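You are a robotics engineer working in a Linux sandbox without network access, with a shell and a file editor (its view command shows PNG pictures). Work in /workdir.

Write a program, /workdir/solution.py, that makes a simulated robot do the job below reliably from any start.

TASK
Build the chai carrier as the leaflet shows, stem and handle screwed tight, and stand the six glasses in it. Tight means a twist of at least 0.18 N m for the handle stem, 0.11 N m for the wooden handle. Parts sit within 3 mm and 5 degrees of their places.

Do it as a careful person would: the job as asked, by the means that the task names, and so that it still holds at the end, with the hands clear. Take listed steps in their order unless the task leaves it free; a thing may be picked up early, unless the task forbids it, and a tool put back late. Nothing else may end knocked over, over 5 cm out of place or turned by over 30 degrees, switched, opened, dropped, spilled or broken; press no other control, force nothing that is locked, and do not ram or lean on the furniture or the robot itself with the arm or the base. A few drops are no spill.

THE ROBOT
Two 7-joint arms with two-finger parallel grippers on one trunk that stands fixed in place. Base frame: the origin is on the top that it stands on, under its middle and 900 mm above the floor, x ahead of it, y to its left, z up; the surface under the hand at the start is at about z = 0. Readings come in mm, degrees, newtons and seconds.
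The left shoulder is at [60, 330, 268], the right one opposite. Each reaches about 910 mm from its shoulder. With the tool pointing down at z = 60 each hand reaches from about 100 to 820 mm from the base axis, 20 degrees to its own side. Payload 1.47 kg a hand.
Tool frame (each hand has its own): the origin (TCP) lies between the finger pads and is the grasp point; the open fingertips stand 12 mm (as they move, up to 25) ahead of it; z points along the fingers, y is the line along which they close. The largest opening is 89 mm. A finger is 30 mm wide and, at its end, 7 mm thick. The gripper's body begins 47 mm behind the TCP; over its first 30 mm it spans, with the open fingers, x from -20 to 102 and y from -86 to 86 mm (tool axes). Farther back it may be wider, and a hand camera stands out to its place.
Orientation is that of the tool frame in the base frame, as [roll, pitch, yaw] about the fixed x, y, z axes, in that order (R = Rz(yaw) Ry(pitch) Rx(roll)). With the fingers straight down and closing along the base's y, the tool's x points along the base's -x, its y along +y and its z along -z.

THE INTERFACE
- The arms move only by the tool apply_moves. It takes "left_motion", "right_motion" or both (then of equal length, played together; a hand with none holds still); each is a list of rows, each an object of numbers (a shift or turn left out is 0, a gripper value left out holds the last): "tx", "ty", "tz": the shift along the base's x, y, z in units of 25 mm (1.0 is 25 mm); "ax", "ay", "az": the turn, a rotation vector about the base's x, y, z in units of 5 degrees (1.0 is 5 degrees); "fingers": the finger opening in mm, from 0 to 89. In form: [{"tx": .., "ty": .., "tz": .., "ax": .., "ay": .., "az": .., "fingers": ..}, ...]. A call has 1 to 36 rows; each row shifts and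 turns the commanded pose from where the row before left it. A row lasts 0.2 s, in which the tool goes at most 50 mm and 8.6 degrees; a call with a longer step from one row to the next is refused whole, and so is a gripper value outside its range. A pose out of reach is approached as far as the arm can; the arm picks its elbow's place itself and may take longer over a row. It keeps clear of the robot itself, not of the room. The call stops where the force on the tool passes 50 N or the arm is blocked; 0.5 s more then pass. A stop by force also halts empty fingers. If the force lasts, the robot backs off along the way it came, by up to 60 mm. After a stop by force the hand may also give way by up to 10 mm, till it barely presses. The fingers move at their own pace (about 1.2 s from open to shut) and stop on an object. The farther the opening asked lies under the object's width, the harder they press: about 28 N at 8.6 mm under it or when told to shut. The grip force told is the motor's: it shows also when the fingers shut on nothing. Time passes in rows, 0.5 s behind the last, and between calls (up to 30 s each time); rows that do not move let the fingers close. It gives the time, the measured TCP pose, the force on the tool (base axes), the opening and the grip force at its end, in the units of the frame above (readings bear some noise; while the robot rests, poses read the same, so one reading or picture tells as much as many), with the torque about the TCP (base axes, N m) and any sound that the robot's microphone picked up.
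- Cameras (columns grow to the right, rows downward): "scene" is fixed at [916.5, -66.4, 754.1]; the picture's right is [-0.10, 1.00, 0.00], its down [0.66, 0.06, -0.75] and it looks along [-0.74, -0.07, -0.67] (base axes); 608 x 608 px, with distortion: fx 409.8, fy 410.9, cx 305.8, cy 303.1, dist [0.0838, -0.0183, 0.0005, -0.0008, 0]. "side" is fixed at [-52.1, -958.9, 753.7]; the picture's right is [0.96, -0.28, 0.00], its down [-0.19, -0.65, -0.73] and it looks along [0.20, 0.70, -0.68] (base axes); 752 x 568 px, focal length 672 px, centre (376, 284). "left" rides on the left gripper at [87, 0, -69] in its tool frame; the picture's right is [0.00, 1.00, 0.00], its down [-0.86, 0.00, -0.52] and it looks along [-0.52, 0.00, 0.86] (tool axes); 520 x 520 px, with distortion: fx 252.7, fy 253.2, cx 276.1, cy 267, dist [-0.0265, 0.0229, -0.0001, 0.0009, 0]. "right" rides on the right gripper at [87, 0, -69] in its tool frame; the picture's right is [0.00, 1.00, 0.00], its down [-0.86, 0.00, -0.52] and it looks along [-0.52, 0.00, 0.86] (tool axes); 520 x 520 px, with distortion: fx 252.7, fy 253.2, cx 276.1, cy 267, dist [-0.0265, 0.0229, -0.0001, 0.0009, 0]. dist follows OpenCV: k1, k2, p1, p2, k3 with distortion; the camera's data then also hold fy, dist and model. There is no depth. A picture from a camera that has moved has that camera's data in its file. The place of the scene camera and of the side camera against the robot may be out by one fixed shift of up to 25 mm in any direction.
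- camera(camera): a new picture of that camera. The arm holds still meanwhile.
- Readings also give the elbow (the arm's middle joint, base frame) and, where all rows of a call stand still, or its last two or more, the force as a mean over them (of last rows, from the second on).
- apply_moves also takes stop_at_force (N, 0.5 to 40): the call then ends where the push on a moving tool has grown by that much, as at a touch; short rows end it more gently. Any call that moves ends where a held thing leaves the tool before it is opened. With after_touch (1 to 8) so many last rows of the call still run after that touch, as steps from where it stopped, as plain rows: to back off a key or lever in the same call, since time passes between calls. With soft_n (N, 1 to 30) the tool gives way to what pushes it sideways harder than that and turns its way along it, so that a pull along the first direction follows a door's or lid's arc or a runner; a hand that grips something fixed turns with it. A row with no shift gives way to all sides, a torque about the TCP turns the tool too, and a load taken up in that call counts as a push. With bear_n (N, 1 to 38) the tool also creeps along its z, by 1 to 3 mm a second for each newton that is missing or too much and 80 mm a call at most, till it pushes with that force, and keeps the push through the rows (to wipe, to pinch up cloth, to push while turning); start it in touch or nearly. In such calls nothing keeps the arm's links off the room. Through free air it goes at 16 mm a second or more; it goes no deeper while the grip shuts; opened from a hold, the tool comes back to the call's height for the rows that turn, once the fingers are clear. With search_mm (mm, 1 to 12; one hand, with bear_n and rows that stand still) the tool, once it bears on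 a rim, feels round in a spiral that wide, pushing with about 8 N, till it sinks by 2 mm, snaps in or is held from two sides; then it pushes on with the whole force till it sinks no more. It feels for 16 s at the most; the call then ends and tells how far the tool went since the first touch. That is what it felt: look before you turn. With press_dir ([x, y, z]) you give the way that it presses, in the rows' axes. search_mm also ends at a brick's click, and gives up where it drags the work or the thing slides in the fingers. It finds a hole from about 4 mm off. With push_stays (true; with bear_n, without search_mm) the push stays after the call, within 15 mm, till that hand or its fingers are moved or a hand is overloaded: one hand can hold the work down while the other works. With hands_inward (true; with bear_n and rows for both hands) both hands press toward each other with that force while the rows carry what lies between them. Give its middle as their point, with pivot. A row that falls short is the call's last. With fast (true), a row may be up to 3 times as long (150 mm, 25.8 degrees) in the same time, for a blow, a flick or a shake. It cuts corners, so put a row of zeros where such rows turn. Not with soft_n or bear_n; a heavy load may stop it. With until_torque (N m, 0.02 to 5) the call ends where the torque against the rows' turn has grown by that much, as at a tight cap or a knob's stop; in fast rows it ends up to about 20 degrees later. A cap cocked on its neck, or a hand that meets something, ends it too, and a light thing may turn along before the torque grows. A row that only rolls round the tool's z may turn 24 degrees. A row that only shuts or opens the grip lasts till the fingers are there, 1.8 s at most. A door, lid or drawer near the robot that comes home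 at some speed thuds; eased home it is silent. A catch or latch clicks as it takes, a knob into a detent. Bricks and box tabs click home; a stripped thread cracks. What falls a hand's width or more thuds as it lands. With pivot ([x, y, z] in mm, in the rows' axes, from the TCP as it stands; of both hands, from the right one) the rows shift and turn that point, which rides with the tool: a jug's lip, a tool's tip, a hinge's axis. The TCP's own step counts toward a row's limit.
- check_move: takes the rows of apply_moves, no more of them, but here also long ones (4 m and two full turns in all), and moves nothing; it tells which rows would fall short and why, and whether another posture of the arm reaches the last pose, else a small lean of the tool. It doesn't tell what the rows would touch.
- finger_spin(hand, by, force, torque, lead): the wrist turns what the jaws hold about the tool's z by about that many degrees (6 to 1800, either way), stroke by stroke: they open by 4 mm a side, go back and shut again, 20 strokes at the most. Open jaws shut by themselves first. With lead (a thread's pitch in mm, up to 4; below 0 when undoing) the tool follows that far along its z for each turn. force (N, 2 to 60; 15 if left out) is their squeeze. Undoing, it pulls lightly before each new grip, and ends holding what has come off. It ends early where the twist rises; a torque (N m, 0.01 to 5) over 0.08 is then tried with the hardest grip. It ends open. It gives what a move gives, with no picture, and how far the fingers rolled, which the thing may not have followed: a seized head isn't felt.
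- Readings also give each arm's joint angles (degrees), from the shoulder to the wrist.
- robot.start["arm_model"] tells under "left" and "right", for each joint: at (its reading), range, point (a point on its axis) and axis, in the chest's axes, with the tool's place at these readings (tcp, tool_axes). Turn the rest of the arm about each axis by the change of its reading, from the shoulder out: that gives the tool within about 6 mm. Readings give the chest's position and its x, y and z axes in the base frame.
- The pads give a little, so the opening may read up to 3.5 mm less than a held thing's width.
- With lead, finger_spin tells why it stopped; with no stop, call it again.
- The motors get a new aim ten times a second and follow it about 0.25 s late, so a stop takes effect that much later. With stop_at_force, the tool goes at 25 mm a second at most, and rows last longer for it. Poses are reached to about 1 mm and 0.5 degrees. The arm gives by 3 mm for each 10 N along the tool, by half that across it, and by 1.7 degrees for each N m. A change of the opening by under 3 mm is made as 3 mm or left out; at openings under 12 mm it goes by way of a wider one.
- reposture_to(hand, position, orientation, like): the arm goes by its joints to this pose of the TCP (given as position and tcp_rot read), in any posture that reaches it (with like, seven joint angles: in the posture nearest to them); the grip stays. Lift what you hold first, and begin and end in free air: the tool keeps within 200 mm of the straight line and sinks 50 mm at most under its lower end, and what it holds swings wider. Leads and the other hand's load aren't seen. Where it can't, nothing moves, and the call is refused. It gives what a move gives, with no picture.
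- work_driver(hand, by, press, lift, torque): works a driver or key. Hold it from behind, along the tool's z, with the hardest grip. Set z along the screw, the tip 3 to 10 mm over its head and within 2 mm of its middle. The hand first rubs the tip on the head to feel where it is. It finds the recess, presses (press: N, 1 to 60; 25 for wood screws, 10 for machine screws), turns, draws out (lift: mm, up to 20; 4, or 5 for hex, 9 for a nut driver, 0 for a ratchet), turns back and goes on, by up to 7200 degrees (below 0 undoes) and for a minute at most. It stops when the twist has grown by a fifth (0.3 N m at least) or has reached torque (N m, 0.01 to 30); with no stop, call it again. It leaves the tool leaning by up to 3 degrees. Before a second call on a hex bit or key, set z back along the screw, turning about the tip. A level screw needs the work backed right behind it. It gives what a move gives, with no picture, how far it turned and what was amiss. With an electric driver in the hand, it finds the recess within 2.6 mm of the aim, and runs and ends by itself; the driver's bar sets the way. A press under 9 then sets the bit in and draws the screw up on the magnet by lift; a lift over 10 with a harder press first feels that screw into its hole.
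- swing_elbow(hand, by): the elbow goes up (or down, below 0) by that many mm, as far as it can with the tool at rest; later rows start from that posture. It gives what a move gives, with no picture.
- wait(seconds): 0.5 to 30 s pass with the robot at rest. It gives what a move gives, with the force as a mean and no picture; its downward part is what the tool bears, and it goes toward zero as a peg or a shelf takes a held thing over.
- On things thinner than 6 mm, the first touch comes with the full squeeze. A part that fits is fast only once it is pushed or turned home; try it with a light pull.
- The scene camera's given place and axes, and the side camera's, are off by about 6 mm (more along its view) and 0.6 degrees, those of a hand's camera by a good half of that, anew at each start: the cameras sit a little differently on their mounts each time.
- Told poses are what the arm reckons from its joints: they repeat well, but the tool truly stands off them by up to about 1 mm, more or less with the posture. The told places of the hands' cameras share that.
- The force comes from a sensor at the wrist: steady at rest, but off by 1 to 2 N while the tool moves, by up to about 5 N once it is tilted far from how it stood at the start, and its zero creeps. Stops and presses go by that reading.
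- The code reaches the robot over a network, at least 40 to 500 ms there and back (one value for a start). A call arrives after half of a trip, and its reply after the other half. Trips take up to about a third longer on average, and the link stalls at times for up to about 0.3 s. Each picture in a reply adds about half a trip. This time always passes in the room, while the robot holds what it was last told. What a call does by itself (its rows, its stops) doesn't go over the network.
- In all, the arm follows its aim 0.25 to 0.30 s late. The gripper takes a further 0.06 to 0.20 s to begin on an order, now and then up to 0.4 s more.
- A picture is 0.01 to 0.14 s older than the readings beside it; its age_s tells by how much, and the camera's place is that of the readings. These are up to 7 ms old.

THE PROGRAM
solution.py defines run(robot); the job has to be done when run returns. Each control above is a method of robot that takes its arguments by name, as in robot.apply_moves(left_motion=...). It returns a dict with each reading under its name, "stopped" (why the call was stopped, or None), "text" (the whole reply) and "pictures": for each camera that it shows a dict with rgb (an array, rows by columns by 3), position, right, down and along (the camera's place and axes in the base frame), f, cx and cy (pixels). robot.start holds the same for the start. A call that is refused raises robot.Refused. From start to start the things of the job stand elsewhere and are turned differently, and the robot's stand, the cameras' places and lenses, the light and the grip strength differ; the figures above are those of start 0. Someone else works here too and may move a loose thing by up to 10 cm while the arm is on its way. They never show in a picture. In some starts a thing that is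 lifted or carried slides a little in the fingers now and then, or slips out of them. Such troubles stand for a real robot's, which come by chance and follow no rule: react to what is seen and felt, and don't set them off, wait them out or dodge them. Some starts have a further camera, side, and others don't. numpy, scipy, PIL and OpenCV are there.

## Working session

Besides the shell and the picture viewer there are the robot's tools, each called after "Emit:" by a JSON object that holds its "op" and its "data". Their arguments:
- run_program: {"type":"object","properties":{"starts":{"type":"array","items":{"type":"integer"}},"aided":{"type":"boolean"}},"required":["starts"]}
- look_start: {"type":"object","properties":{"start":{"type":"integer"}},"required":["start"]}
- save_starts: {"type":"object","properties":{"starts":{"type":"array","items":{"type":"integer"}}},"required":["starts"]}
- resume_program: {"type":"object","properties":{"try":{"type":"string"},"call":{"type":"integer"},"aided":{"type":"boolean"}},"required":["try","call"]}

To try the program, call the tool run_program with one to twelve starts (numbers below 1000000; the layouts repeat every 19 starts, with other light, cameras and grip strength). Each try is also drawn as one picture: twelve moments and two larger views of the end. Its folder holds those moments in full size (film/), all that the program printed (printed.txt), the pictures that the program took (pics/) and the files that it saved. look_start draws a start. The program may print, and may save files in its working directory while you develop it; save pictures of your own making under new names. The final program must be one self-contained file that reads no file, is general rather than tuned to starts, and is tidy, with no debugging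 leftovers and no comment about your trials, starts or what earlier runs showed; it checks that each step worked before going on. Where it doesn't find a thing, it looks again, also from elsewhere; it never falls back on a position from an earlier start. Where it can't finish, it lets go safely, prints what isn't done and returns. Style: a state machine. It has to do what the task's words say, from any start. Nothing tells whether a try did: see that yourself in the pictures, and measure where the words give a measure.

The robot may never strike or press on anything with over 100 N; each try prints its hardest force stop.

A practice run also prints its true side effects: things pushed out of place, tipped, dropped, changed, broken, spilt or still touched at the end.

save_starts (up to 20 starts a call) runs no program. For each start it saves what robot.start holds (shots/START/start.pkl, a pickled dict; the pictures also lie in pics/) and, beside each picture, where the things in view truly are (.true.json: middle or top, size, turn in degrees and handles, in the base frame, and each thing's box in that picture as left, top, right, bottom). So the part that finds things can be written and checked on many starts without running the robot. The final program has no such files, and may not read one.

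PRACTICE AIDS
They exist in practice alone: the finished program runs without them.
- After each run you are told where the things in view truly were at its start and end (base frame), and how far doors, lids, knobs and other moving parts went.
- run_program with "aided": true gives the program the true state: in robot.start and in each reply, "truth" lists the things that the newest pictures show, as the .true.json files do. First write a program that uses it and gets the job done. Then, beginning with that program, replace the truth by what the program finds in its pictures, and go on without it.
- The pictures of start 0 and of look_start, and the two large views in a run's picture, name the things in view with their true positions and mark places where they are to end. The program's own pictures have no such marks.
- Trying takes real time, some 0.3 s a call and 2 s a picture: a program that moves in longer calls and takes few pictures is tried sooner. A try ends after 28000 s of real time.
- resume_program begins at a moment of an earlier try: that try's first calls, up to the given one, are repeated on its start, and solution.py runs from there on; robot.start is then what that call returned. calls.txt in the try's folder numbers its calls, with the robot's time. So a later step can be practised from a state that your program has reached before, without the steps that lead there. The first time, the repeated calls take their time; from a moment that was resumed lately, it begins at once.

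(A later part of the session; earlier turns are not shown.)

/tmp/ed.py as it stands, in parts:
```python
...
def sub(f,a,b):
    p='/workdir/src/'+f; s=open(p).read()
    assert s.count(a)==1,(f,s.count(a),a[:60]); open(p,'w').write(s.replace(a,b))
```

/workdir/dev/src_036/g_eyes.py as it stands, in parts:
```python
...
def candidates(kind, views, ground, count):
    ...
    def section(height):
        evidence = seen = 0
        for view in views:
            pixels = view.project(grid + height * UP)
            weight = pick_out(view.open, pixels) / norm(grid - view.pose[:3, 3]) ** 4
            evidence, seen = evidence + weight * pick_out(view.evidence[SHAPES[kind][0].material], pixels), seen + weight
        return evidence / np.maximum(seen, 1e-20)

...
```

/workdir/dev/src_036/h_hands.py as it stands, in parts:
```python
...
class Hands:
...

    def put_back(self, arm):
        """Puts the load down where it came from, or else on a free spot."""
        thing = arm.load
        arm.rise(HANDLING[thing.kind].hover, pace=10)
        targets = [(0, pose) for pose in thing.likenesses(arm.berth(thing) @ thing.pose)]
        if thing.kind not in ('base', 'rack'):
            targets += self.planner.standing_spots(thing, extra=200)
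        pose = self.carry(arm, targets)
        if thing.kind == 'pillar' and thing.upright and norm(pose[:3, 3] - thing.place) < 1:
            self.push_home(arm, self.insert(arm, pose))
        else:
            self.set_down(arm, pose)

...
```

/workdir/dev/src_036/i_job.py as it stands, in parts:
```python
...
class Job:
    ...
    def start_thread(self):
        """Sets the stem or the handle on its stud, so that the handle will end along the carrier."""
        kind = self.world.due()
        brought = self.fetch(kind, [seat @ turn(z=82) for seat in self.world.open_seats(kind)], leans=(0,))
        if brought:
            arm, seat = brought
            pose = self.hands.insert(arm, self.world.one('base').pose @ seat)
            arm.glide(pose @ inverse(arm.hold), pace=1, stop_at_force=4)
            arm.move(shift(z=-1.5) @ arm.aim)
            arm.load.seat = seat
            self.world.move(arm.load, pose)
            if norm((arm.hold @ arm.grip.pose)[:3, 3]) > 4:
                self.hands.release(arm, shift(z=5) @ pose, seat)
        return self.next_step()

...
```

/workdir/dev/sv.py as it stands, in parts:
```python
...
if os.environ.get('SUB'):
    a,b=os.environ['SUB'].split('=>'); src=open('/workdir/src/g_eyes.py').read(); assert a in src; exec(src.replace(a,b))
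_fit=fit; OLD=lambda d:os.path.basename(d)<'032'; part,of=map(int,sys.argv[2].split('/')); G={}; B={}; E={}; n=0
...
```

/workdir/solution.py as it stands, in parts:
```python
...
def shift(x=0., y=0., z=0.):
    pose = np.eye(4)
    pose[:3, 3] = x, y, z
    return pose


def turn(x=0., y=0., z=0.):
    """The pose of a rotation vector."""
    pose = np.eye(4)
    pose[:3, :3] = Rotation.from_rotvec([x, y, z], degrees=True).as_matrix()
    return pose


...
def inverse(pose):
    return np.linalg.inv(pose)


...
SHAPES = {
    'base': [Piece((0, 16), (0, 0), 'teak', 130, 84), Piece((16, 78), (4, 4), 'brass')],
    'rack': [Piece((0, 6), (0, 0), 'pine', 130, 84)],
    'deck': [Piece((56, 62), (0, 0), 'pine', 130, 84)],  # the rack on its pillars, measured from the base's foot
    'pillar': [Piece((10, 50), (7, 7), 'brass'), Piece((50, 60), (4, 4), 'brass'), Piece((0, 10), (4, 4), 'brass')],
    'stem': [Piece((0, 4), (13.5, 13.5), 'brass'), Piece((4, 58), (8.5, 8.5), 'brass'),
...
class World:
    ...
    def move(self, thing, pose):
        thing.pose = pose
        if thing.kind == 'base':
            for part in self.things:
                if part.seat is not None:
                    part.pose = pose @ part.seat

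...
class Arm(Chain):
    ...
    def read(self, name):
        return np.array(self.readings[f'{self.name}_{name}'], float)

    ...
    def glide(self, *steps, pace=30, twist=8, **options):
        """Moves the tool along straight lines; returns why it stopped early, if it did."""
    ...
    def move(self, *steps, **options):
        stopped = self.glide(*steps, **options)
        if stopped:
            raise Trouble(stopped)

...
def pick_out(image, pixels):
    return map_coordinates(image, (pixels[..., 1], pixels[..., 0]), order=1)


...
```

```bash
cd /workdir; python - <<'E'
exec(open('/tmp/ed.py').read())
sub('i_job.py', """            arm.glide(pose @ inverse(arm.hold), pace=1, stop_at_force=4)
            arm.move(shift(z=-1.5) @ arm.aim)
""", """            self.hands.meet_thread(arm, pose)
""")
sub('i_job.py', "turn(z=82)", "turn(z=81)")
sub('h_hands.py', '''    def put_back(self, arm):
''', '''    def meet_thread(self, arm, pose):
        """Lets the load down its stud to where the thread begins, with a wiggle in case it catches on the way."""
        for _ in range(2):
            arm.glide(pose @ inverse(arm.hold), pace=1, stop_at_force=4)
            pressed = shift(z=-1.5) @ arm.aim
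            arm.move(pressed, pressed @ turn(z=4), pressed)

    def put_back(self, arm):
''')
sub('g_eyes.py', """            evidence, seen = evidence + weight * pick_out(view.evidence[SHAPES[kind][0].material], pixels), seen + weight
""", """            evidence += weight * pick_out(view.evidence[SHAPES[kind][0].material], pixels)
            seen += weight
""")
E
./build.sh; awk 'length>120{print FILENAME": "FNR": "length}' solution.py; python - <<'E'
import ast,re,collections
s=open('/workdir/solution.py').read(); t=ast.parse(s)
names=collections.Counter(re.findall(r'[A-Za-z_][A-Za-z_0-9]*',s))
for n in ast.walk(t):
    if isinstance(n,(ast.FunctionDef,ast.ClassDef)) and names[n.name]<2: print('unused',n.name)
    if isinstance(n,ast.Name) and isinstance(n.ctx,ast.Store) and names[n.id]<2: print('unused',n.id)
print(re.findall(r'print\(.*',s)); print('open(' in s, 'truth' in s)
E
cat src/c_body.py src/f_plan.py
```

```text
1678 solution.py
["print('The chai carrier is built and the six glasses stand in it.')", "print('Not done:', ', '.join(left) or 'parking the arms')", "print('Last troubles:', '; '.join(self.troubles[-3:]))"]
False False
# ---------------------------------------------------------------- the robot's body

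def fingertip(opening):
    """How far the fingertips stand ahead of the TCP."""
    return np.sqrt(55 ** 2 - (opening / 2 - 9) ** 2) - 30


def hand_balls(opening):
    """Balls (x, y, z, radius) that fill the gripper, in the tool frame."""
    tip, half = fingertip(opening), opening / 2
    balls = [(0, y, -67, 23) for y in (-31, 0, 31)] + [(0, y, -105, 33) for y in (-18, 18)]
    balls += [(0, 0, -140, 42), (0, 0, -180, 42), (0, 42, -172, 14), (-42, 0, -96, 19), (58, 0, -105, 14),
              (90, 0, -78, 23)]
    for side in (-1, 1):
        balls += [(0, side * (half + 15), tip - 50, 16), (0, side * (half + 30), tip - 70, 18)]
        balls += [(x * (15.5 - r), side * (half + r), tip - back, r)
                  for back, r in ((4, 4), (17, 4.5), (31, 5.5)) for x in (-1, 0, 1)]
    return np.array(balls, float)


class Chain:
    """Kinematics and bulk of one arm, for stacks of postures."""

    def __init__(self, model, chest):
        self.rest = np.array(model['at'], float)
        self.low, self.high = np.array(model['range'], float).T
        self.points = np.array(model['point'], float) + chest
        self.axes = np.array(model['axis'], float) / norm(model['axis'])[:, None]
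        self.tcp = shift(*(np.array(model['tcp']) + chest))
        self.tcp[:3, :3] = Rotation.from_matrix(np.transpose(model['tool_axes'])).as_matrix()
        self.shoulder, self.side = self.points[0], np.sign(self.axes[0, 2])
        self.twists = np.zeros((7, 4, 4))
        self.twists[:, :3, :3] = [np.cross(np.eye(3), axis) for axis in self.axes]
        self.twists[:, :3, 3] = np.cross(self.points, self.axes)
        _, across2, upper, across4, fore, across6, along = self.axes * self.side
        shoulder, elbow, wrist, flange = self.points[[1, 3, 5, 6]]
        balls = [(0, shoulder - 15 * across2, 52), (0, shoulder - 15 * across2 - 60 * UP, 50),
                 (1, shoulder + 68 * across2, 47), (1, shoulder + 68 * across2 + 80 * upper, 45),
                 (1, shoulder + 30 * across2 + 130 * upper, 45), (1, shoulder + 175 * upper, 46),
                 (2, shoulder + 235 * upper, 46), (2, elbow + 30 * across4, 47), (3, elbow - 55 * across4, 45),
                 (3, wrist - 275 * fore - 25 * across4, 45), (3, wrist - 210 * fore, 44),
                 (4, wrist - 150 * fore, 42), (4, wrist - 95 * fore - 35 * across6, 38),
                 (4, wrist - 50 * fore - 55 * across6, 34), (4, wrist - 55 * across6, 35),
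                 (5, wrist, 42), (5, flange - 100 * along, 43), (5, flange - 60 * along, 42)]
        self.links, self.centres, self.radii = (np.array(column) for column in zip(*balls))

    def frames(self, postures):
        angles = np.radians(postures - self.rest)[..., None, None]
        frames = np.eye(4) + np.sin(angles) * self.twists + (1 - np.cos(angles)) * (self.twists @ self.twists)
        for joint in range(1, 7):
            frames[:, joint] = frames[:, joint - 1] @ frames[:, joint]
        return frames

    def poses(self, postures):
        return self.frames(postures)[:, 6] @ self.tcp

    def balls(self, postures):
        return apply(self.frames(postures)[:, self.links], self.centres[:, None])[:, :, 0]

    def solve(self, poses, postures, rounds=30):
        """The postures next to the given ones that reach the poses, and which of them do."""
        low, high, held = self.low + 4, self.high - 4, np.zeros(postures.shape, bool)
        low[6], high[6] = -180, 180
        for _ in range(rounds):
            frames = self.frames(postures)
            now = frames[:, 6] @ self.tcp
            spin = Rotation.from_matrix(poses[:, :3, :3] @ now[:, :3, :3].swapaxes(1, 2)).as_rotvec()
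            miss = np.c_[(poses - now)[:, :3, 3] / 300, spin]
            axes = (frames[..., :3, :3] @ self.axes[..., None])[..., 0]
            levers = now[:, None, :3, 3] - apply(frames, self.points[:, None])[:, :, 0]
            gain = np.concatenate([np.cross(axes, levers) / 300, axes], 2)
            gain[held] *= .2
            step = gain @ np.linalg.solve(gain.swapaxes(1, 2) @ gain + 1e-3 * np.eye(6), miss[..., None])
            step = np.degrees(step[..., 0]) * np.where(held, .2, 1)
            postures = postures + step / np.maximum(1, abs(step).max(1, keepdims=True) / 25)
            postures[:, 6] = (postures[:, 6] + 180) % 360 - 180
            postures, held = np.clip(postures, low, high), (postures < low + 1) | (postures > high - 1)
        return postures, (norm(miss) < .002) & (abs(postures[:, 6]) < self.high[6] - 5)

    def seeds(self, poses):
        """First guesses for each pose: the elbow up or swung out, the wrist plain or turned."""
        shapes = [(0, 0, 0, 120, 0, 60, 0), (35, 0, -45, 130, -30, 60, 0), (-35, 0, 45, 130, 30, 60, 0),
                  (0, -10, 0, 150, 70, 70, 0), (0, -10, 0, 150, -70, 70, 0)]
        seeds = np.tile(np.array(shapes, float), (len(poses), 1, 1))
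        wrists = poses[:, :3, 3] - 247 * poses[:, :3, 2] - self.shoulder
        seeds[..., 0] += self.side * heading(wrists.T)[:, None]
        tools = self.poses(seeds.reshape(-1, 7)).reshape(len(poses), -1, 4, 4)
        seeds[..., 6] = np.sign(self.axes[6] @ self.tcp[:3, 2]) * heading((inverse(tools) @ poses[:, None])[..., 0].T).T
        return seeds

    def strain(self, postures):
        """The cost of a posture: twisted, near a joint's end, or near a singularity."""
        room = np.minimum(postures - self.low, self.high - postures)
        return (abs(postures) @ [.02, 0, .1, 0, .08, 0, .01] + np.maximum(0, 16 - room).sum(1)
                + np.maximum(0, 22 - postures[:, 5]) + np.maximum(0, 45 - postures[:, 3])
                + 2 * np.maximum(0, postures[:, 0] - 115))


# ---------------------------------------------------------------- choosing grips and places

# For each kind: height of the grip on its axis, width there, opening to come with, TCP height to carry at.
Handling = namedtuple('Handling', 'height width opening hover')
HANDLING = {
    'base': Handling(70, 8, 30, 200),
    'rack': Handling(14, 42, 60, 170),
    'pillar': Handling(49, 14, 28, 180),
    'stem': Handling(72, 24, 42, 200),
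    'handle': Handling(31, 24, 44, 230),
    'glass': Handling(77, 58, 69, 235),
}
Grip = namedtuple('Grip', 'cost pose width opening')
Grip.__doc__ = "The tool's pose in the frame of the thing that it holds."
Plan = namedtuple('Plan', 'cost arm grip picks targets places')
LEANS = 0, 15, -15, 30, -30, 45
# Further grips on a toppled thing: height on its axis, width there, play of the fingers, leans, cost.
FLANKS = {'pillar': [(30, 14, 8, (90, 120), 30), (16, 14, 8, (90, 120, 140), 35)],
          'stem': [(31, 17, 14, (90, 75, 105, 60, 120), 0), (18, 17, 10, (90, 120), 35)],
          'glass': [(42, 52, 8, (90, 75, 115), 30), (14, 46, 8, (90, 115, 135), 35)],
          'handle': [(18.5, 80, 9, (30, 150), 0), (23.5, 80, 9, (60, 90), 5), (9, 80, 9, (120,), 50)]}


def grips(thing, leans):
    """The ways to hold the thing as it stands or lies now, cheapest first."""
    height, width, opening, _ = HANDLING[thing.kind]
    if thing.kind == 'rack':  # it is held by the web between two of its holes
        back = max(height, fingertip(width) + 2 - thing.place[2]) - 3
        return [Grip(12 * (x != 0) + 3 * abs(lean), shift(x, 0, 3) @ tool(0, lean) @ shift(z=-back), width, opening)
                for lean in ((0, 10, -10, 20, -20) if thing.place[2] > 10 else (0,)) for x in (0, -78, 78)]
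    bar = thing.kind == 'handle'  # it is held across its bar while it stands, else from end to end
    if thing.upright:
        return [Grip(abs(lean), shift(z=height) @ tool(90 * bar, lean), width, opening) for lean in leans]
    # A thing that lies is taken aslant near its top to be stood up, or anyhow to be laid down elsewhere.
    choices = [(height - 4, width, 14, lean, .5 * max(0, abs(lean) - 45))
               for lean in (-45, -30, -60, 60, 75, -75, 90, -90, 110, -110, -125) if not bar]
    choices += [(height, width, play, side * lean, cost + abs(lean - leans[0]) / 2)
                for height, width, play, leans, cost in FLANKS[thing.kind] for lean in leans for side in (-1, 1)]
    found = []
    for height, width, play, lean, cost in choices:
        sin, cos = np.sin(np.radians(abs(lean))), np.cos(np.radians(lean))
        back = max(0, fingertip(width) + (15.5 * abs(cos) + 2.5 - LYING[thing.kind][0]) / sin)
        found.append(Grip(cost, shift(z=height - 14 * cos) @ tool(0, lean) @ shift(z=-back), width, width + play))
    return sorted(found, key=lambda grip: grip.cost)


class Planner:
    def __init__(self, world, arms):
        self.world, self.arms, self.random = world, arms, np.random.default_rng(0)

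    def stations(self, arm, thing, grip, poses, costs=0):
        """Stations for the tool poses, with the thing in this grip."""
        beneath = {'rack': self.world.all('rest'), 'handle': self.world.built('stem')}.get(thing.kind, [])
        bulk = arm.bulk(grip.opening, thing, inverse(grip.pose))
        return arm.stations(poses, costs, bulk, [thing] + beneath, HANDLING[thing.kind].hover) if poses else []

    def picks(self, arm, thing, grip):
        poses = [pose @ grip.pose for pose in thing.likenesses(thing.pose)]
        return self.stations(arm, thing, grip, [pose for pose in poses if pose[2, 2] < -.4])

    def places(self, arm, thing, grip, targets):
        """Stations that put the thing, held so, at one of the (cost, pose) targets."""
        return self.stations(arm, thing, grip, [pose @ grip.pose for _, pose in targets],
                             np.array([cost for cost, _ in targets]))

    def plan(self, thing, targets, leans=LEANS):
        """The cheapest arm and grip that take the thing from where it is to a target, if any does."""
        best = None
        for grip in grips(thing, leans):
            if best and best.cost < grip.cost + 30:
                break
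            for arm in self.arms:
                picks = self.picks(arm, thing, grip)
                places = picks and self.places(arm, thing, grip, targets)
                cost = places and grip.cost + picks[0].cost + places[0].cost + 24 / len(places)
                if places and (not best or cost < best.cost):
                    best = Plan(cost, arm, grip, picks, targets, places)
        return best

    def hindrance(self, thing, planning, *arguments):
        """The loose thing that most keeps a way of planning from a plan, and the zones to take it out of."""
        things = self.world.things
        movable = [other for other in self.world.loose('glass', 'stem') if other is not thing]
        self.world.things = [other for other in things if other not in movable]
        plan = movable and planning(thing, *arguments)
        self.world.things = things
        if not plan:
            return None
        poses, balls = np.array([plan.picks[0].pose, plan.places[0].pose]), hand_balls(plan.grip.opening)
        worst = min(movable, key=lambda other: (other.distance(apply(poses, balls[:, :3])) - balls[:, 3]).min())
        return worst, [Thing('zone', shift(*pose[:2, 3])) for pose in poses]

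    def spots(self, thing, avoid=(), count=8):
        """Free (cost, place) spots on the table, well apart, the handiest for both arms first."""
        x, y = np.meshgrid(np.arange(110, self.world.edge - 30, 15), np.arange(-450, 451, 15))
        grid = np.c_[x.ravel(), y.ravel(), np.full(x.size, 12.)]
        others = [other for other in self.world.things if other is not thing] + self.arms[0].trunk + list(avoid)
        gaps = np.min([other.distance(grid + other.place[2] * UP) for other in others], 0)
        gaps -= {'glass': 29, 'stem': 25}.get(thing.kind, 40)
        costs = 800 / np.clip(gaps, 1, 70) + 30 * (norm(grid - thing.place) < 60) + 3 * self.random.random(len(grid))
        for arm in self.arms:
            reach = norm((grid - arm.shoulder)[:, :2])
            costs += .5 * np.maximum(0, 240 - reach) + .15 * np.maximum(0, reach - 540)
        found = []
        for index in np.argsort(costs):
            if gaps[index] > 20 and len(found) < count and all(norm(grid[index] - place) > 60 for _, place in found):
                found.append((costs[index], grid[index] * (1, 1, 0)))
        return found

    def standing_spots(self, thing, avoid=(), extra=0):
        return [(cost + extra, shift(*place) @ turn(z=angle))
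                for cost, place in self.spots(thing, avoid) for angle in range(0, 360, 30)]

    def relay(self, thing, avoid):
        """A plan to move a thing elsewhere: upright if one grip does that, else lying so that the next one does."""
        plan = thing.kind != 'pillar' and self.plan(thing, self.standing_spots(thing, avoid))
        if thing.upright or plan and plan.cost < 85:
            return plan
        grip = grips(thing, ())[0]
        laid = [(cost, lying(thing.kind, place, direction) @ turn(z=180))
                for cost, place in self.spots(thing, avoid) for direction in range(0, 360, 30)]
        laid = [(station.cost, pose) for arm in self.arms for station in self.places(arm, thing, grip, laid)[:15]
                for pose in thing.likenesses(station.pose @ inverse(grip.pose))]
        return self.plan(thing, laid) or plan

    def roll(self, thing):
        """The arm and stations that put closed fingertips on a toppled thing, and its way into the open."""
        bar = thing.kind == 'handle'

        def crowding(way):
            points = apply(thing.pose, thing.points) + (48 if bar else 25) * way
            gaps = [other.distance(points) for other in self.world.things if other is not thing]
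            gaps += [part.distance(points) - 40 for part in self.arms[0].trunk] + [self.world.edge + 10 - points[:, 0]]
            return np.exp(-np.array(gaps) / 25).sum() * self.random.uniform(1, 1.3)

        way = min(circle(12) if bar else np.outer((1, -1), thing.pose[:3, 1]), key=crowding)
        plumb = thing.middle + np.outer(range(40), UP)
        top = plumb[thing.distance(plumb) < 0][-1]
        hands = [(lean + abs(skew) / 2, turn(*lean * np.cross(UP, way)) @ tool(heading(way) + flip + skew))
                 for lean in (0, 20, 35) for flip in (0, 180) for skew in (0, -25, 25)]
        costs, poses = zip(*[(cost + 2 * lead, shift(*top + lead * way) @ hand @ shift(z=-fingertip(0)))
                             for lead in (-11, -4, 3, 9) for cost, hand in hands])
        plans = [(arm, arm.stations(poses, np.array(costs), arm.bulk(0), [thing], 180)) for arm in self.arms]
        plans = sorted((plan for plan in plans if plan[1]), key=lambda plan: plan[1][0].cost)
        if not plans:
            raise Trouble(f'no finger reaches the {thing.kind}')
        return *plans[0], way

    def site(self):
        """Where the base should stand for the build, and the loose things that are in its way there."""
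        base, right = self.world.one('base'), self.arms[0]
        steps = np.arange(-240, 241, 12)
        moves = np.array(np.meshgrid(steps, steps, np.arange(-90, 91, 10))).reshape(3, -1).T

        def poses(moves):
            stack = np.tile(base.pose, (len(moves), 1, 1))
            stack[:, :3, :3] = Rotation.from_euler('z', moves[:, 2:], degrees=True).as_matrix() @ base.pose[:3, :3]
            stack[:, :2, 3] += moves[:, :2]
            return stack

        stack = poses(moves)
        corners, centres = apply(stack, CORNERS)[..., :2], stack[:, :2, 3]
        seats = np.concatenate([corners, apply(stack, PADS)[..., :2]], 1)
        nearest = np.repeat((130, 208, 145), (4, 2, 4))  # to a shoulder: the corners, the middle pads, the outer pads
        spare = np.min([norm(seats - arm.shoulder[:2]) - nearest for arm in self.arms], (0, 2))
        good = (spare > 0) & (norm(corners - right.shoulder[:2]).max(1) < 600)
        good &= (norm(corners).min(1) > 105) & (norm(centres) > 190) & (centres[:, 0] < self.world.edge - 85)
        good &= (corners[..., 0].min(1) > 40) & (corners[..., 0].max(1) < self.world.edge)
        costs = norm(moves * (1, 1, 2)) + (60 + 3 * np.maximum(0, 15 - spare)) * moves.any(1)
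        moves, costs = moves[good], costs[good]
        loose = self.world.loose('glass', 'stem')
        fixed = self.world.loose('rack', 'rest', 'board') + right.trunk
        blocked = np.zeros((len(loose + fixed), len(moves)), bool)
        for row, thing in enumerate(loose + fixed):
            points = apply(thing.pose, thing.points)
            points = np.c_[points[:, :2], np.full(len(points), 8.)][points[:, 2] < 40]
            margin = min(12, base.distance(points).min() - .5)
            for share in (.2, .4, .6, .8, 1):
                local = abs(apply(inverse(poses(moves * share)), points))
                blocked[row] |= box_distance(local[..., 0] - 130, local[..., 1] - 84).min(1) < margin
        costs = costs + 150 * blocked[:len(loose)].sum(0) + 1e6 * blocked[len(loose):].any(0)
        if not len(costs) or costs.min() > 1e6:
            return base.pose, []
        best = costs.argmin()
        return poses(moves[best:best + 1])[0], [thing for thing, hit in zip(loose, blocked[:, best]) if hit]
```

Emit:
{"op": "run_program", "data": {"starts": [400,401,402,403,404,405,406,407,408,409,410,411]}}

```text
start 400: the program ran to its end; ended at 1102 s after 521 calls; force stops 0; side effects: none; picture: runs/038_start400/film.png
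truly, at the start (base frame, mm): carrier base middle [206.0, -34.0, 39.0], turned -173.0 degrees; glass rack middle [222.0, -336.0, 23.0], turned -91.0 degrees; brass pillar middle [429.0, -180.0, 36.0], turned 90.0 degrees; brass pillar middle [429.0, -220.0, 36.0], turned 90.0 degrees; brass pillar middle [429.0, -260.0, 36.0], turned 90.0 degrees; brass pillar middle [429.0, -300.0, 36.0], turned 90.0 degrees; chai glass middle [396.0, 74.0, 43.0], turned 90.0 degrees; chai glass middle [301.0, 186.0, 43.0], turned -166.0 degrees; chai glass middle [186.0, 291.0, 43.0], turned 4.0 degrees; chai glass middle [387.0, 257.0, 43.0], turned 81.0 degrees; chai glass middle [375.0, 359.0, 43.0], turned 23.0 degrees; chai glass middle [276.0, 308.0, 43.0], turned 96.0 degrees; handle stem middle [110.0, 147.0, 13.0], turned 11.0 degrees; wooden handle middle [429.0, -352.0, 32.0], turned 0.0 degrees; leaflet middle [587.0, 226.0, 133.0], turned -85.0 degrees; parts board middle [429.0, -270.0, 12.0], turned -90.0 degrees
truly, at the end (base frame, mm): carrier base middle [220.0, -33.0, 39.0], turned 179.0 degrees; glass rack middle [220.0, -33.0, 59.0], turned -1.0 degrees; brass pillar middle [336.0, -108.0, 36.0], turned 89.0 degrees; brass pillar middle [339.0, 36.0, 36.0], turned 95.0 degrees; brass pillar middle [103.0, 41.0, 36.0], turned 64.0 degrees; brass pillar middle [100.0, -103.0, 36.0], turned 167.0 degrees; chai glass middle [220.0, -78.0, 59.0], turned 111.0 degrees; chai glass middle [222.0, 10.0, 59.0], turned -170.0 degrees; chai glass middle [299.0, 8.0, 59.0], turned 6.0 degrees; chai glass middle [296.0, -80.0, 59.0], turned 92.0 degrees; chai glass middle [139.0, -77.0, 59.0], turned -138.0 degrees; chai glass middle [144.0, 13.0, 59.0], turned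 79.0 degrees; handle stem middle [220.0, -33.0, 107.0], turned -83.0 degrees; wooden handle middle [220.0, -33.0, 156.0], turned 178.0 degrees
truly, parts that move: spray bottle trigger turns from 0 (shut) to 20 (open) degrees: -0 at the start, -0 to -0 on the way, -0 at the end
The chai carrier is built and the six glasses stand in it.

start 401: the program ran to its end; ended at 1439 s after 851 calls; force stops 0; side effects: none; picture: runs/038_start401/film.png
truly, at the start (base frame, mm): carrier base middle [224.0, -250.0, 39.0], turned -90.0 degrees; glass rack middle [133.0, -550.0, 23.0], turned -99.0 degrees; brass pillar middle [379.0, -430.0, 36.0], turned 90.0 degrees; brass pillar middle [379.0, -470.0, 36.0], turned 90.0 degrees; brass pillar middle [379.0, -510.0, 36.0], turned 90.0 degrees; brass pillar middle [379.0, -550.0, 36.0], turned 90.0 degrees; chai glass middle [362.0, -279.0, 43.0], turned 113.0 degrees; chai glass middle [288.0, -67.0, 43.0], turned -70.0 degrees; chai glass middle [48.0, -233.0, 43.0], turned 19.0 degrees; chai glass middle [359.0, 25.0, 43.0], turned 133.0 degrees; chai glass middle [366.0, 123.0, 43.0], turned -93.0 degrees; chai glass middle [215.0, 155.0, 43.0], turned 175.0 degrees; handle stem middle [149.0, 40.0, 13.0], turned -113.0 degrees; wooden handle middle [379.0, -602.0, 32.0], turned 0.0 degrees; watering can middle [600.0, -470.0, 105.0], turned 160.0 degrees; spray bottle trigger middle [717.0, -144.0, 225.0], turned to -0.0 degrees (shut 0.0, open 20.0)
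truly, at the end (base frame, mm): carrier base middle [308.0, -238.0, 39.0], turned -90.0 degrees; glass rack middle [133.0, -550.0, 23.0], turned -99.0 degrees; brass pillar middle [380.0, -356.0, 36.0], turned 127.0 degrees; brass pillar middle [330.0, -246.0, 23.0], turned 132.0 degrees; brass pillar middle [380.0, -121.0, 36.0], turned 121.0 degrees; brass pillar middle [235.0, -120.0, 36.0], turned -82.0 degrees; chai glass middle [264.0, 64.0, 43.0], turned -133.0 degrees; chai glass middle [288.0, -67.0, 43.0], turned -70.0 degrees; chai glass middle [48.0, -233.0, 43.0], turned 19.0 degrees; chai glass middle [359.0, 25.0, 43.0], turned 133.0 degrees; chai glass middle [366.0, 123.0, 43.0], turned -93.0 degrees; chai glass middle [215.0, 155.0, 43.0], turned 175.0 degrees; handle stem middle [125.0, -90.0, 45.0], turned -35.0 degrees; wooden handle middle [378.0, -602.0, 32.0], turned 0.0 degrees; leaflet middle [540.0, -106.0, 133.0], turned -82.0 degrees
truly, parts that move: spray bottle trigger turns from 0 (shut) to 20 (open) degrees: -0 at the start, -0 to -0 on the way, -0 at the end
Not done: pillar (1), rack (1), stem (1), glass (6), handle (1), tightening the stem, tightening the handle
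Last troubles: no loose pillar was found; no loose pillar was found; no loose pillar was found

start 402: the program ran to its end; ended at 895 s after 506 calls; force stops 0; side effects: none; picture: runs/038_start402/film.png
truly, at the start (base frame, mm): carrier base middle [274.0, 0.0, 39.0], turned -90.0 degrees; glass rack middle [257.0, -343.0, 23.0], turned -103.0 degrees; brass pillar middle [429.0, -180.0, 36.0], turned 90.0 degrees; brass pillar middle [429.0, -220.0, 36.0], turned 90.0 degrees; brass pillar middle [429.0, -260.0, 36.0], turned 90.0 degrees; brass pillar middle [429.0, -300.0, 36.0], turned 90.0 degrees; chai glass middle [109.0, 136.0, 43.0], turned 46.0 degrees; chai glass middle [359.0, 395.0, 43.0], turned 49.0 degrees; chai glass middle [93.0, 28.0, 43.0], turned 76.0 degrees; chai glass middle [375.0, 275.0, 43.0], turned 59.0 degrees; chai glass middle [413.0, 126.0, 43.0], turned -18.0 degrees; chai glass middle [231.0, 224.0, 43.0], turned 129.0 degrees; handle stem middle [115.0, -67.0, 13.0], turned -134.0 degrees; wooden handle middle [429.0, -352.0, 32.0], turned 0.0 degrees; leaflet middle [596.0, 152.0, 133.0], turned -85.0 degrees; parts board middle [429.0, -270.0, 12.0], turned -90.0 degrees
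truly, at the end (base frame, mm): carrier base middle [273.0, 1.0, 39.0], turned -90.0 degrees; glass rack middle [273.0, 1.0, 59.0], turned -90.0 degrees; brass pillar middle [344.0, -117.0, 36.0], turned 107.0 degrees; brass pillar middle [200.0, -116.0, 36.0], turned 142.0 degrees; brass pillar middle [202.0, 120.0, 36.0], turned 153.0 degrees; brass pillar middle [346.0, 119.0, 36.0], turned 126.0 degrees; chai glass middle [227.0, -76.0, 59.0], turned 54.0 degrees; chai glass middle [229.0, 80.0, 59.0], turned -110.0 degrees; chai glass middle [230.0, 2.0, 59.0], turned 47.0 degrees; chai glass middle [316.0, -77.0, 59.0], turned -116.0 degrees; chai glass middle [316.0, 1.0, 59.0], turned -24.0 degrees; chai glass middle [318.0, 79.0, 59.0], turned 114.0 degrees; handle stem middle [273.0, 1.0, 107.0], turned 34.0 degrees; wooden handle middle [273.0, 1.0, 156.0], turned -92.0 degrees
The chai carrier is built and the six glasses stand in it.

start 403: the program ran to its end; ended at 743 s after 465 calls; force stops 0; side effects: none; picture: runs/038_start403/film.png
truly, at the start (base frame, mm): carrier base middle [200.0, -84.0, 39.0], turned 89.0 degrees; glass rack middle [246.0, -407.0, 23.0], turned -92.0 degrees; brass pillar middle [429.0, -280.0, 36.0], turned 90.0 degrees; brass pillar middle [429.0, -320.0, 36.0], turned 90.0 degrees; brass pillar middle [429.0, -360.0, 36.0], turned 90.0 degrees; brass pillar middle [429.0, -400.0, 36.0], turned 90.0 degrees; chai glass middle [150.0, 235.0, 43.0], turned -39.0 degrees; chai glass middle [194.0, 102.0, 43.0], turned 174.0 degrees; chai glass middle [289.0, 99.0, 43.0], turned -74.0 degrees; chai glass middle [408.0, -1.0, 43.0], turned 105.0 degrees; chai glass middle [422.0, 258.0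, 43.0], turned 98.0 degrees; chai glass middle [248.0, 209.0, 43.0], turned 36.0 degrees; handle stem middle [393.0, -100.0, 13.0], turned 68.0 degrees; wooden handle middle [429.0, -452.0, 32.0], turned 0.0 degrees; leaflet middle [604.0, 50.0, 133.0], turned -89.0 degrees; parts board middle [429.0, -370.0, 12.0], turned -90.0 degrees
truly, at the end (base frame, mm): carrier base middle [200.0, -85.0, 39.0], turned 88.0 degrees; glass rack middle [201.0, -86.0, 59.0], turned 88.0 degrees; brass pillar middle [276.0, 30.0, 36.0], turned 71.0 degrees; brass pillar middle [132.0, 34.0, 36.0], turned 70.0 degrees; brass pillar middle [269.0, -206.0, 36.0], turned -164.0 degrees; brass pillar middle [125.0, -201.0, 36.0], turned -96.0 degrees; chai glass middle [243.0, -165.0, 59.0], turned -32.0 degrees; chai glass middle [245.0, -86.0, 59.0], turned 136.0 degrees; chai glass middle [158.0, -84.0, 59.0], turned -140.0 degrees; chai glass middle [246.0, -9.0, 59.0], turned 74.0 degrees; chai glass middle [155.0, -161.0, 59.0], turned 30.0 degrees; chai glass middle [160.0, -7.0, 59.0], turned 151.0 degrees; handle stem middle [200.0, -85.0, 107.0], turned 179.0 degrees; wooden handle middle [200.0, -85.0, 156.0], turned -88.0 degrees
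truly, parts that move: spray bottle trigger turns from 0 (shut) to 20 (open) degrees: -0 at the start, -0 to -0 on the way, -0 at the end
The chai carrier is built and the six glasses stand in it.

start 404: the program ran to its end; ended at 877 s after 468 calls; force stops 0; side effects: none; picture: runs/038_start404/film.png
truly, at the start (base frame, mm): carrier base middle [221.0, -56.0, 39.0], turned -7.0 degrees; glass rack middle [244.0, -347.0, 23.0], turned -69.0 degrees; brass pillar middle [429.0, -180.0, 36.0], turned 90.0 degrees; brass pillar middle [429.0, -220.0, 36.0], turned 90.0 degrees; brass pillar middle [429.0, -260.0, 36.0], turned 90.0 degrees; brass pillar middle [429.0, -300.0, 36.0], turned 90.0 degrees; chai glass middle [190.0, 123.0, 43.0], turned -155.0 degrees; chai glass middle [234.0, 437.0, 43.0], turned 175.0 degrees; chai glass middle [83.0, 170.0, 43.0], turned 114.0 degrees; chai glass middle [356.0, 220.0, 43.0], turned -152.0 degrees; chai glass middle [395.0, 304.0, 43.0], turned 179.0 degrees; chai glass middle [288.0, 317.0, 43.0], turned 150.0 degrees; handle stem middle [242.0, 226.0, 13.0], turned -167.0 degrees; wooden handle middle [429.0, -352.0, 32.0], turned 0.0 degrees; leaflet middle [593.0, 149.0, 133.0], turned -97.0 degrees; parts board middle [429.0, -270.0, 12.0], turned -90.0 degrees
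truly, at the end (base frame, mm): carrier base middle [220.0, -55.0, 39.0], turned -6.0 degrees; glass rack middle [220.0, -55.0, 59.0], turned -6.0 degrees; brass pillar middle [329.0, -139.0, 36.0], turned 116.0 degrees; brass pillar middle [346.0, 4.0, 36.0], turned 110.0 degrees; brass pillar middle [111.0, 30.0, 36.0], turned 41.0 degrees; brass pillar middle [95.0, -113.0, 36.0], turned -138.0 degrees; chai glass middle [226.0, -11.0, 59.0], turned -106.0 degrees; chai glass middle [138.0, -90.0, 59.0], turned -43.0 degrees; chai glass middle [215.0, -99.0, 59.0], turned 136.0 degrees; chai glass middle [292.0, -108.0, 59.0], turned -102.0 degrees; chai glass middle [149.0, -4.0, 59.0], turned 94.0 degrees; chai glass middle [304.0, -21.0, 59.0], turned 170.0 degrees; handle stem middle [220.0, -55.0, 107.0], turned -78.0 degrees; wooden handle middle [220.0, -55.0, 156.0], turned 174.0 degrees
The chai carrier is built and the six glasses stand in it.

start 405: the program ran to its end; ended at 2222 s after 1135 calls; force stops 0; side effects: none; picture: runs/038_start405/film.png
truly, at the start (base frame, mm): carrier base middle [264.0, -110.0, 39.0], turned -92.0 degrees; glass rack middle [239.0, -436.0, 23.0], turned -107.0 degrees; brass pillar middle [427.0, -281.0, 36.0], turned 89.0 degrees; brass pillar middle [426.0, -321.0, 36.0], turned 89.0 degrees; brass pillar middle [426.0, -361.0, 36.0], turned 89.0 degrees; brass pillar middle [425.0, -401.0, 36.0], turned 89.0 degrees; chai glass middle [131.0, 163.0, 43.0], turned -2.0 degrees; chai glass middle [308.0, 261.0, 43.0], turned 82.0 degrees; chai glass middle [416.0, 57.0, 43.0], turned -105.0 degrees; chai glass middle [334.0, 124.0, 43.0], turned 3.0 degrees; chai glass middle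 [121.0, 59.0, 43.0], turned -168.0 degrees; chai glass middle [416.0, 244.0, 43.0], turned 175.0 degrees; handle stem middle [423.0, 322.0, 13.0], turned 24.0 degrees; wooden handle middle [424.0, -453.0, 32.0], turned -1.0 degrees; leaflet middle [607.0, 44.0, 133.0], turned -89.0 degrees; watering can middle [650.0, -320.0, 105.0], turned 160.0 degrees
truly, at the end (base frame, mm): carrier base middle [264.0, -111.0, 39.0], turned -92.0 degrees; glass rack middle [264.0, -111.0, 59.0], turned 88.0 degrees; brass pillar middle [331.0, -231.0, 36.0], turned 97.0 degrees; brass pillar middle [340.0, 4.0, 36.0], turned 131.0 degrees; brass pillar middle [196.0, 10.0, 36.0], turned 158.0 degrees; brass pillar middle [190.0, -217.0, 23.0], turned -47.0 degrees; chai glass middle [223.0, -32.0, 59.0], turned 88.0 degrees; chai glass middle [306.0, -193.0, 59.0], turned 4.0 degrees; chai glass middle [219.0, -110.0, 59.0], turned -101.0 degrees; chai glass middle [312.0, -33.0, 59.0], turned -9.0 degrees; chai glass middle [309.0, -113.0, 59.0], turned 120.0 degrees; chai glass middle [220.0, -186.0, 67.0], turned 146.0 degrees; handle stem middle [264.0, -111.0, 107.0], turned -124.0 degrees; wooden handle middle [424.0, -453.0, 32.0], turned 0.0 degrees
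Not done: glass (1), handle (1), tightening the handle
Last troubles: no loose glass was found; no loose glass was found; no loose glass was found

start 406: the program ran to its end; ended at 910 s after 458 calls; force stops 0; side effects: none; picture: runs/038_start406/film.png
truly, at the start (base frame, mm): carrier base middle [304.0, -204.0, 39.0], turned -90.0 degrees; glass rack middle [253.0, -496.0, 23.0], turned -89.0 degrees; brass pillar middle [429.0, -380.0, 36.0], turned 90.0 degrees; brass pillar middle [429.0, -420.0, 36.0], turned 90.0 degrees; brass pillar middle [429.0, -460.0, 36.0], turned 90.0 degrees; brass pillar middle [429.0, -500.0, 36.0], turned 90.0 degrees; chai glass middle [376.0, 26.0, 43.0], turned 98.0 degrees; chai glass middle [116.0, -120.0, 43.0], turned -78.0 degrees; chai glass middle [126.0, -10.0, 43.0], turned 55.0 degrees; chai glass middle [249.0, 268.0, 43.0], turned 177.0 degrees; chai glass middle [332.0, 161.0, 43.0], turned -165.0 degrees; chai glass middle [257.0, 49.0, 43.0], turned 62.0 degrees; handle stem middle [21.0, -158.0, 13.0], turned 122.0 degrees; wooden handle middle [429.0, -552.0, 32.0], turned 0.0 degrees; leaflet middle [579.0, -73.0, 133.0], turned -82.0 degrees; parts board middle [429.0, -470.0, 12.0], turned -90.0 degrees
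truly, at the end (base frame, mm): carrier base middle [304.0, -205.0, 39.0], turned -90.0 degrees; glass rack middle [303.0, -205.0, 59.0], turned 90.0 degrees; brass pillar middle [375.0, -323.0, 36.0], turned 17.0 degrees; brass pillar middle [377.0, -87.0, 36.0], turned 129.0 degrees; brass pillar middle [233.0, -86.0, 36.0], turned 161.0 degrees; brass pillar middle [231.0, -322.0, 36.0], turned -151.0 degrees; chai glass middle [260.0, -205.0, 59.0], turned 127.0 degrees; chai glass middle [348.0, -205.0, 59.0], turned -114.0 degrees; chai glass middle [348.0, -284.0, 59.0], turned -16.0 degrees; chai glass middle [259.0, -282.0, 59.0], turned 178.0 degrees; chai glass middle [259.0, -126.0, 59.0], turned -41.0 degrees; chai glass middle [348.0, -129.0, 59.0], turned -3.0 degrees; handle stem middle [304.0, -205.0, 107.0], turned -50.0 degrees; wooden handle middle [304.0, -205.0, 156.0], turned 86.0 degrees; plate rest middle [254.0, -496.0, 10.0], turned -89.0 degrees
The chai carrier is built and the six glasses stand in it.

start 407: the program ran to its end; ended at 821 s after 493 calls; force stops 0; side effects: none; picture: runs/038_start407/film.png
truly, at the start (base frame, mm): carrier base middle [262.0, -197.0, 39.0], turned -91.0 degrees; glass rack middle [225.0, -536.0, 23.0], turned -110.0 degrees; brass pillar middle [429.0, -380.0, 36.0], turned 90.0 degrees; brass pillar middle [429.0, -420.0, 36.0], turned 90.0 degrees; brass pillar middle [429.0, -460.0, 36.0], turned 90.0 degrees; brass pillar middle [429.0, -500.0, 36.0], turned 90.0 degrees; chai glass middle [175.0, 13.0, 43.0], turned -138.0 degrees; chai glass middle [304.0, 78.0, 43.0], turned -4.0 degrees; chai glass middle [422.0, -223.0, 43.0], turned -162.0 degrees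; chai glass middle [349.0, -11.0, 43.0], turned 175.0 degrees; chai glass middle [414.0, 116.0, 43.0], turned 106.0 degrees; chai glass middle [366.0, 257.0, 43.0], turned 54.0 degrees; handle stem middle [206.0, 193.0, 13.0], turned -179.0 degrees; wooden handle middle [429.0, -552.0, 32.0], turned 0.0 degrees; leaflet middle [594.0, -58.0, 133.0], turned -92.0 degrees; spray bottle trigger middle [767.0, -94.0, 225.0], turned to -0.0 degrees (shut 0.0, open 20.0)
truly, at the end (base frame, mm): carrier base middle [281.0, -199.0, 39.0], turned -91.0 degrees; glass rack middle [281.0, -199.0, 59.0], turned 89.0 degrees; brass pillar middle [352.0, -317.0, 36.0], turned 126.0 degrees; brass pillar middle [355.0, -82.0, 36.0], turned -120.0 degrees; brass pillar middle [211.0, -80.0, 36.0], turned -146.0 degrees; brass pillar middle [208.0, -316.0, 36.0], turned -151.0 degrees; chai glass middle [326.0, -121.0, 59.0], turned -163.0 degrees; chai glass middle [237.0, -119.0, 59.0], turned 55.0 degrees; chai glass middle [324.0, -200.0, 59.0], turned 67.0 degrees; chai glass middle [238.0, -199.0, 59.0], turned 98.0 degrees; chai glass middle [323.0, -278.0, 59.0], turned 23.0 degrees; chai glass middle [236.0, -277.0, 59.0], turned -139.0 degrees; handle stem middle [281.0, -199.0, 107.0], turned -74.0 degrees; wooden handle middle [281.0, -199.0, 156.0], turned 91.0 degrees; plate rest middle [225.0, -537.0, 10.0], turned -111.0 degrees
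truly, parts that move: spray bottle trigger turns from 0 (shut) to 20 (open) degrees: -0 at the start, -0 to -0 on the way, -0 at the end
The chai carrier is built and the six glasses stand in it.

start 408: the program ran to its end; ended at 819 s after 458 calls; force stops 0; side effects: none; picture: runs/038_start408/film.png
truly, at the start (base frame, mm): carrier base middle [258.0, -251.0, 39.0], turned 179.0 degrees; glass rack middle [221.0, -543.0, 23.0], turned -100.0 degrees; brass pillar middle [429.0, -380.0, 36.0], turned 90.0 degrees; brass pillar middle [429.0, -420.0, 36.0], turned 90.0 degrees; brass pillar middle [429.0, -460.0, 36.0], turned 90.0 degrees; brass pillar middle [429.0, -500.0, 36.0], turned 90.0 degrees; chai glass middle [132.0, 160.0, 43.0], turned 144.0 degrees; chai glass middle [306.0, -88.0, 43.0], turned -178.0 degrees; chai glass middle [389.0, 22.0, 43.0], turned 69.0 degrees; chai glass middle [254.0, 70.0, 43.0], turned 167.0 degrees; chai glass middle [406.0, 234.0, 43.0], turned 172.0 degrees; chai glass middle [108.0, -1.0, 43.0], turned 133.0 degrees; handle stem middle [213.0, -114.0, 13.0], turned -14.0 degrees; wooden handle middle [429.0, -552.0, 32.0], turned 0.0 degrees; leaflet middle [578.0, -67.0, 133.0], turned -94.0 degrees; parts board middle [429.0, -470.0, 12.0], turned -90.0 degrees
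truly, at the end (base frame, mm): carrier base middle [289.0, -252.0, 39.0], turned -160.0 degrees; glass rack middle [289.0, -252.0, 59.0], turned 20.0 degrees; brass pillar middle [376.0, -144.0, 36.0], turned 120.0 degrees; brass pillar middle [424.0, -279.0, 36.0], turned 30.0 degrees; brass pillar middle [202.0, -359.0, 36.0], turned 164.0 degrees; brass pillar middle [154.0, -224.0, 36.0], turned -120.0 degrees; chai glass middle [230.0, -319.0, 59.0], turned -169.0 degrees; chai glass middle [274.0, -210.0, 59.0], turned 170.0 degrees; chai glass middle [305.0, -293.0, 59.0], turned 69.0 degrees; chai glass middle [379.0, -266.0, 59.0], turned 159.0 degrees; chai glass middle [201.0, -237.0, 59.0], turned 54.0 degrees; chai glass middle [347.0, -184.0, 59.0], turned 136.0 degrees; handle stem middle [289.0, -252.0, 107.0], turned -4.0 degrees; wooden handle middle [289.0, -252.0, 156.0], turned -160.0 degrees; plate rest middle [221.0, -544.0, 10.0], turned -100.0 degrees
truly, parts that move: spray bottle trigger turns from 0 (shut) to 20 (open) degrees: -0 at the start, -0 to -0 on the way, -0 at the end
The chai carrier is built and the six glasses stand in it.

start 409: the program ran to its end; ended at 799 s after 505 calls; force stops 0; side effects: none; picture: runs/038_start409/film.png
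truly, at the start (base frame, mm): carrier base middle [245.0, -251.0, 39.0], turned -89.0 degrees; glass rack middle [153.0, -533.0, 23.0], turned -87.0 degrees; brass pillar middle [379.0, -430.0, 36.0], turned 90.0 degrees; brass pillar middle [379.0, -470.0, 36.0], turned 90.0 degrees; brass pillar middle [379.0, -510.0, 36.0], turned 90.0 degrees; brass pillar middle [379.0, -550.0, 36.0], turned 90.0 degrees; chai glass middle [232.0, 11.0, 43.0], turned -42.0 degrees; chai glass middle [317.0, 198.0, 43.0], turned 148.0 degrees; chai glass middle [335.0, -55.0, 43.0], turned 69.0 degrees; chai glass middle [327.0, 75.0, 43.0], turned 12.0 degrees; chai glass middle [16.0, -144.0, 43.0], turned 111.0 degrees; chai glass middle [108.0, 115.0, 43.0], turned -52.0 degrees; handle stem middle [174.0, 214.0, 13.0], turned -34.0 degrees; wooden handle middle [379.0, -602.0, 32.0], turned 0.0 degrees; leaflet middle [544.0, -36.0, 133.0], turned -87.0 degrees; spray bottle trigger middle [717.0, -144.0, 225.0], turned to -0.0 degrees (shut 0.0, open 20.0)
truly, at the end (base frame, mm): carrier base middle [300.0, -239.0, 39.0], turned -99.0 degrees; glass rack middle [300.0, -239.0, 59.0], turned 81.0 degrees; brass pillar middle [352.0, -367.0, 36.0], turned 127.0 degrees; brass pillar middle [248.0, -111.0, 36.0], turned 169.0 degrees; brass pillar middle [390.0, -134.0, 36.0], turned -82.0 degrees; brass pillar middle [210.0, -344.0, 36.0], turned -164.0 degrees; chai glass middle [256.0, -231.0, 59.0], turned -82.0 degrees; chai glass middle [244.0, -308.0, 59.0], turned -57.0 degrees; chai glass middle [342.0, -245.0, 59.0], turned 129.0 degrees; chai glass middle [270.0, -154.0, 59.0], turned -48.0 degrees; chai glass middle [331.0, -323.0, 59.0], turned -11.0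 degrees; chai glass middle [357.0, -169.0, 59.0], turned -74.0 degrees; handle stem middle [300.0, -239.0, 107.0], turned -146.0 degrees; wooden handle middle [300.0, -239.0, 156.0], turned 78.0 degrees; plate rest middle [152.0, -533.0, 10.0], turned -87.0 degrees
truly, parts that move: spray bottle trigger turns from 0 (shut) to 20 (open) degrees: -0 at the start, -0 to -0 on the way, -0 at the end
The chai carrier is built and the six glasses stand in it.

start 410: the program ran to its end; ended at 894 s after 506 calls; force stops 0; side effects: none; picture: runs/038_start410/film.png
truly, at the start (base frame, mm): carrier base middle [262.0, -207.0, 39.0], turned -89.0 degrees; glass rack middle [236.0, -521.0, 23.0], turned -90.0 degrees; brass pillar middle [429.0, -380.0, 36.0], turned 90.0 degrees; brass pillar middle [429.0, -420.0, 36.0], turned 90.0 degrees; brass pillar middle [429.0, -460.0, 36.0], turned 90.0 degrees; brass pillar middle [429.0, -500.0, 36.0], turned 90.0 degrees; chai glass middle [100.0, 39.0, 43.0], turned 76.0 degrees; chai glass middle [404.0, -88.0, 43.0], turned -4.0 degrees; chai glass middle [279.0, 63.0, 43.0], turned 40.0 degrees; chai glass middle [414.0, 196.0, 43.0], turned -113.0 degrees; chai glass middle [381.0, 89.0, 43.0], turned 178.0 degrees; chai glass middle [248.0, 211.0, 43.0], turned 69.0 degrees; handle stem middle [122.0, 129.0, 13.0], turned -174.0 degrees; wooden handle middle [429.0, -552.0, 32.0], turned 0.0 degrees; watering can middle [650.0, -420.0, 105.0], turned 160.0 degrees; parts board middle [429.0, -470.0, 12.0], turned -90.0 degrees
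truly, at the end (base frame, mm): carrier base middle [283.0, -195.0, 39.0], turned -89.0 degrees; glass rack middle [282.0, -195.0, 59.0], turned 91.0 degrees; brass pillar middle [356.0, -312.0, 36.0], turned 107.0 degrees; brass pillar middle [209.0, -78.0, 36.0], turned 178.0 degrees; brass pillar middle [353.0, -77.0, 36.0], turned -159.0 degrees; brass pillar middle [212.0, -314.0, 36.0], turned -146.0 degrees; chai glass middle [325.0, -117.0, 59.0], turned 76.0 degrees; chai glass middle [326.0, -194.0, 59.0], turned -24.0 degrees; chai glass middle [237.0, -195.0, 59.0], turned 14.0 degrees; chai glass middle [239.0, -274.0, 59.0], turned 59.0 degrees; chai glass middle [236.0, -117.0, 59.0], turned -106.0 degrees; chai glass middle [326.0, -273.0, 59.0], turned 15.0 degrees; handle stem middle [283.0, -195.0, 107.0], turned 0.0 degrees; wooden handle middle [283.0, -195.0, 156.0], turned 89.0 degrees; plate rest middle [235.0, -520.0, 10.0], turned -90.0 degrees
truly, parts that move: spray bottle trigger turns from 0 (shut) to 20 (open) degrees: -0 at the start, -0 to -0 on the way, -0 at the end
The chai carrier is built and the six glasses stand in it.

start 411: the program ran to its end; ended at 823 s after 452 calls; force stops 0; side effects: none; picture: runs/038_start411/film.png
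truly, at the start (base frame, mm): carrier base middle [274.0, -200.0, 39.0], turned -90.0 degrees; glass rack middle [267.0, -524.0, 23.0], turned -79.0 degrees; brass pillar middle [429.0, -380.0, 36.0], turned 90.0 degrees; brass pillar middle [429.0, -420.0, 36.0], turned 90.0 degrees; brass pillar middle [429.0, -460.0, 36.0], turned 90.0 degrees; brass pillar middle [429.0, -500.0, 36.0], turned 90.0 degrees; chai glass middle [313.0, 267.0, 43.0], turned -5.0 degrees; chai glass middle [80.0, -85.0, 43.0], turned -47.0 degrees; chai glass middle [224.0, 102.0, 43.0], turned -76.0 degrees; chai glass middle [422.0, -269.0, 43.0], turned 34.0 degrees; chai glass middle [355.0, 33.0, 43.0], turned -130.0 degrees; chai glass middle [141.0, 61.0, 43.0], turned -80.0 degrees; handle stem middle [148.0, -223.0, 13.0], turned -125.0 degrees; wooden handle middle [429.0, -552.0, 32.0], turned 0.0 degrees; leaflet middle [592.0, -51.0, 133.0], turned -89.0 degrees; parts board middle [429.0, -470.0, 12.0], turned -90.0 degrees
truly, at the end (base frame, mm): carrier base middle [271.0, -200.0, 39.0], turned -90.0 degrees; glass rack middle [270.0, -200.0, 59.0], turned 90.0 degrees; brass pillar middle [343.0, -83.0, 36.0], turned -122.0 degrees; brass pillar middle [342.0, -318.0, 36.0], turned 153.0 degrees; brass pillar middle [199.0, -82.0, 36.0], turned -146.0 degrees; brass pillar middle [198.0, -318.0, 36.0], turned -156.0 degrees; chai glass middle [224.0, -278.0, 59.0], turned 155.0 degrees; chai glass middle [226.0, -199.0, 59.0], turned -109.0 degrees; chai glass middle [313.0, -278.0, 59.0], turned -105.0 degrees; chai glass middle [313.0, -200.0, 59.0], turned 45.0 degrees; chai glass middle [314.0, -121.0, 59.0], turned -137.0 degrees; chai glass middle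 [226.0, -122.0, 59.0], turned -15.0 degrees; handle stem middle [271.0, -200.0, 107.0], turned -82.0 degrees; wooden handle middle [271.0, -200.0, 156.0], turned 89.0 degrees; plate rest middle [267.0, -524.0, 10.0], turned -79.0 degrees
truly, parts that move: spray bottle trigger turns from 0 (shut) to 20 (open) degrees: -0 at the start, -0 to -0 on the way, -0 at the end
The chai carrier is built and the six glasses stand in it.
```

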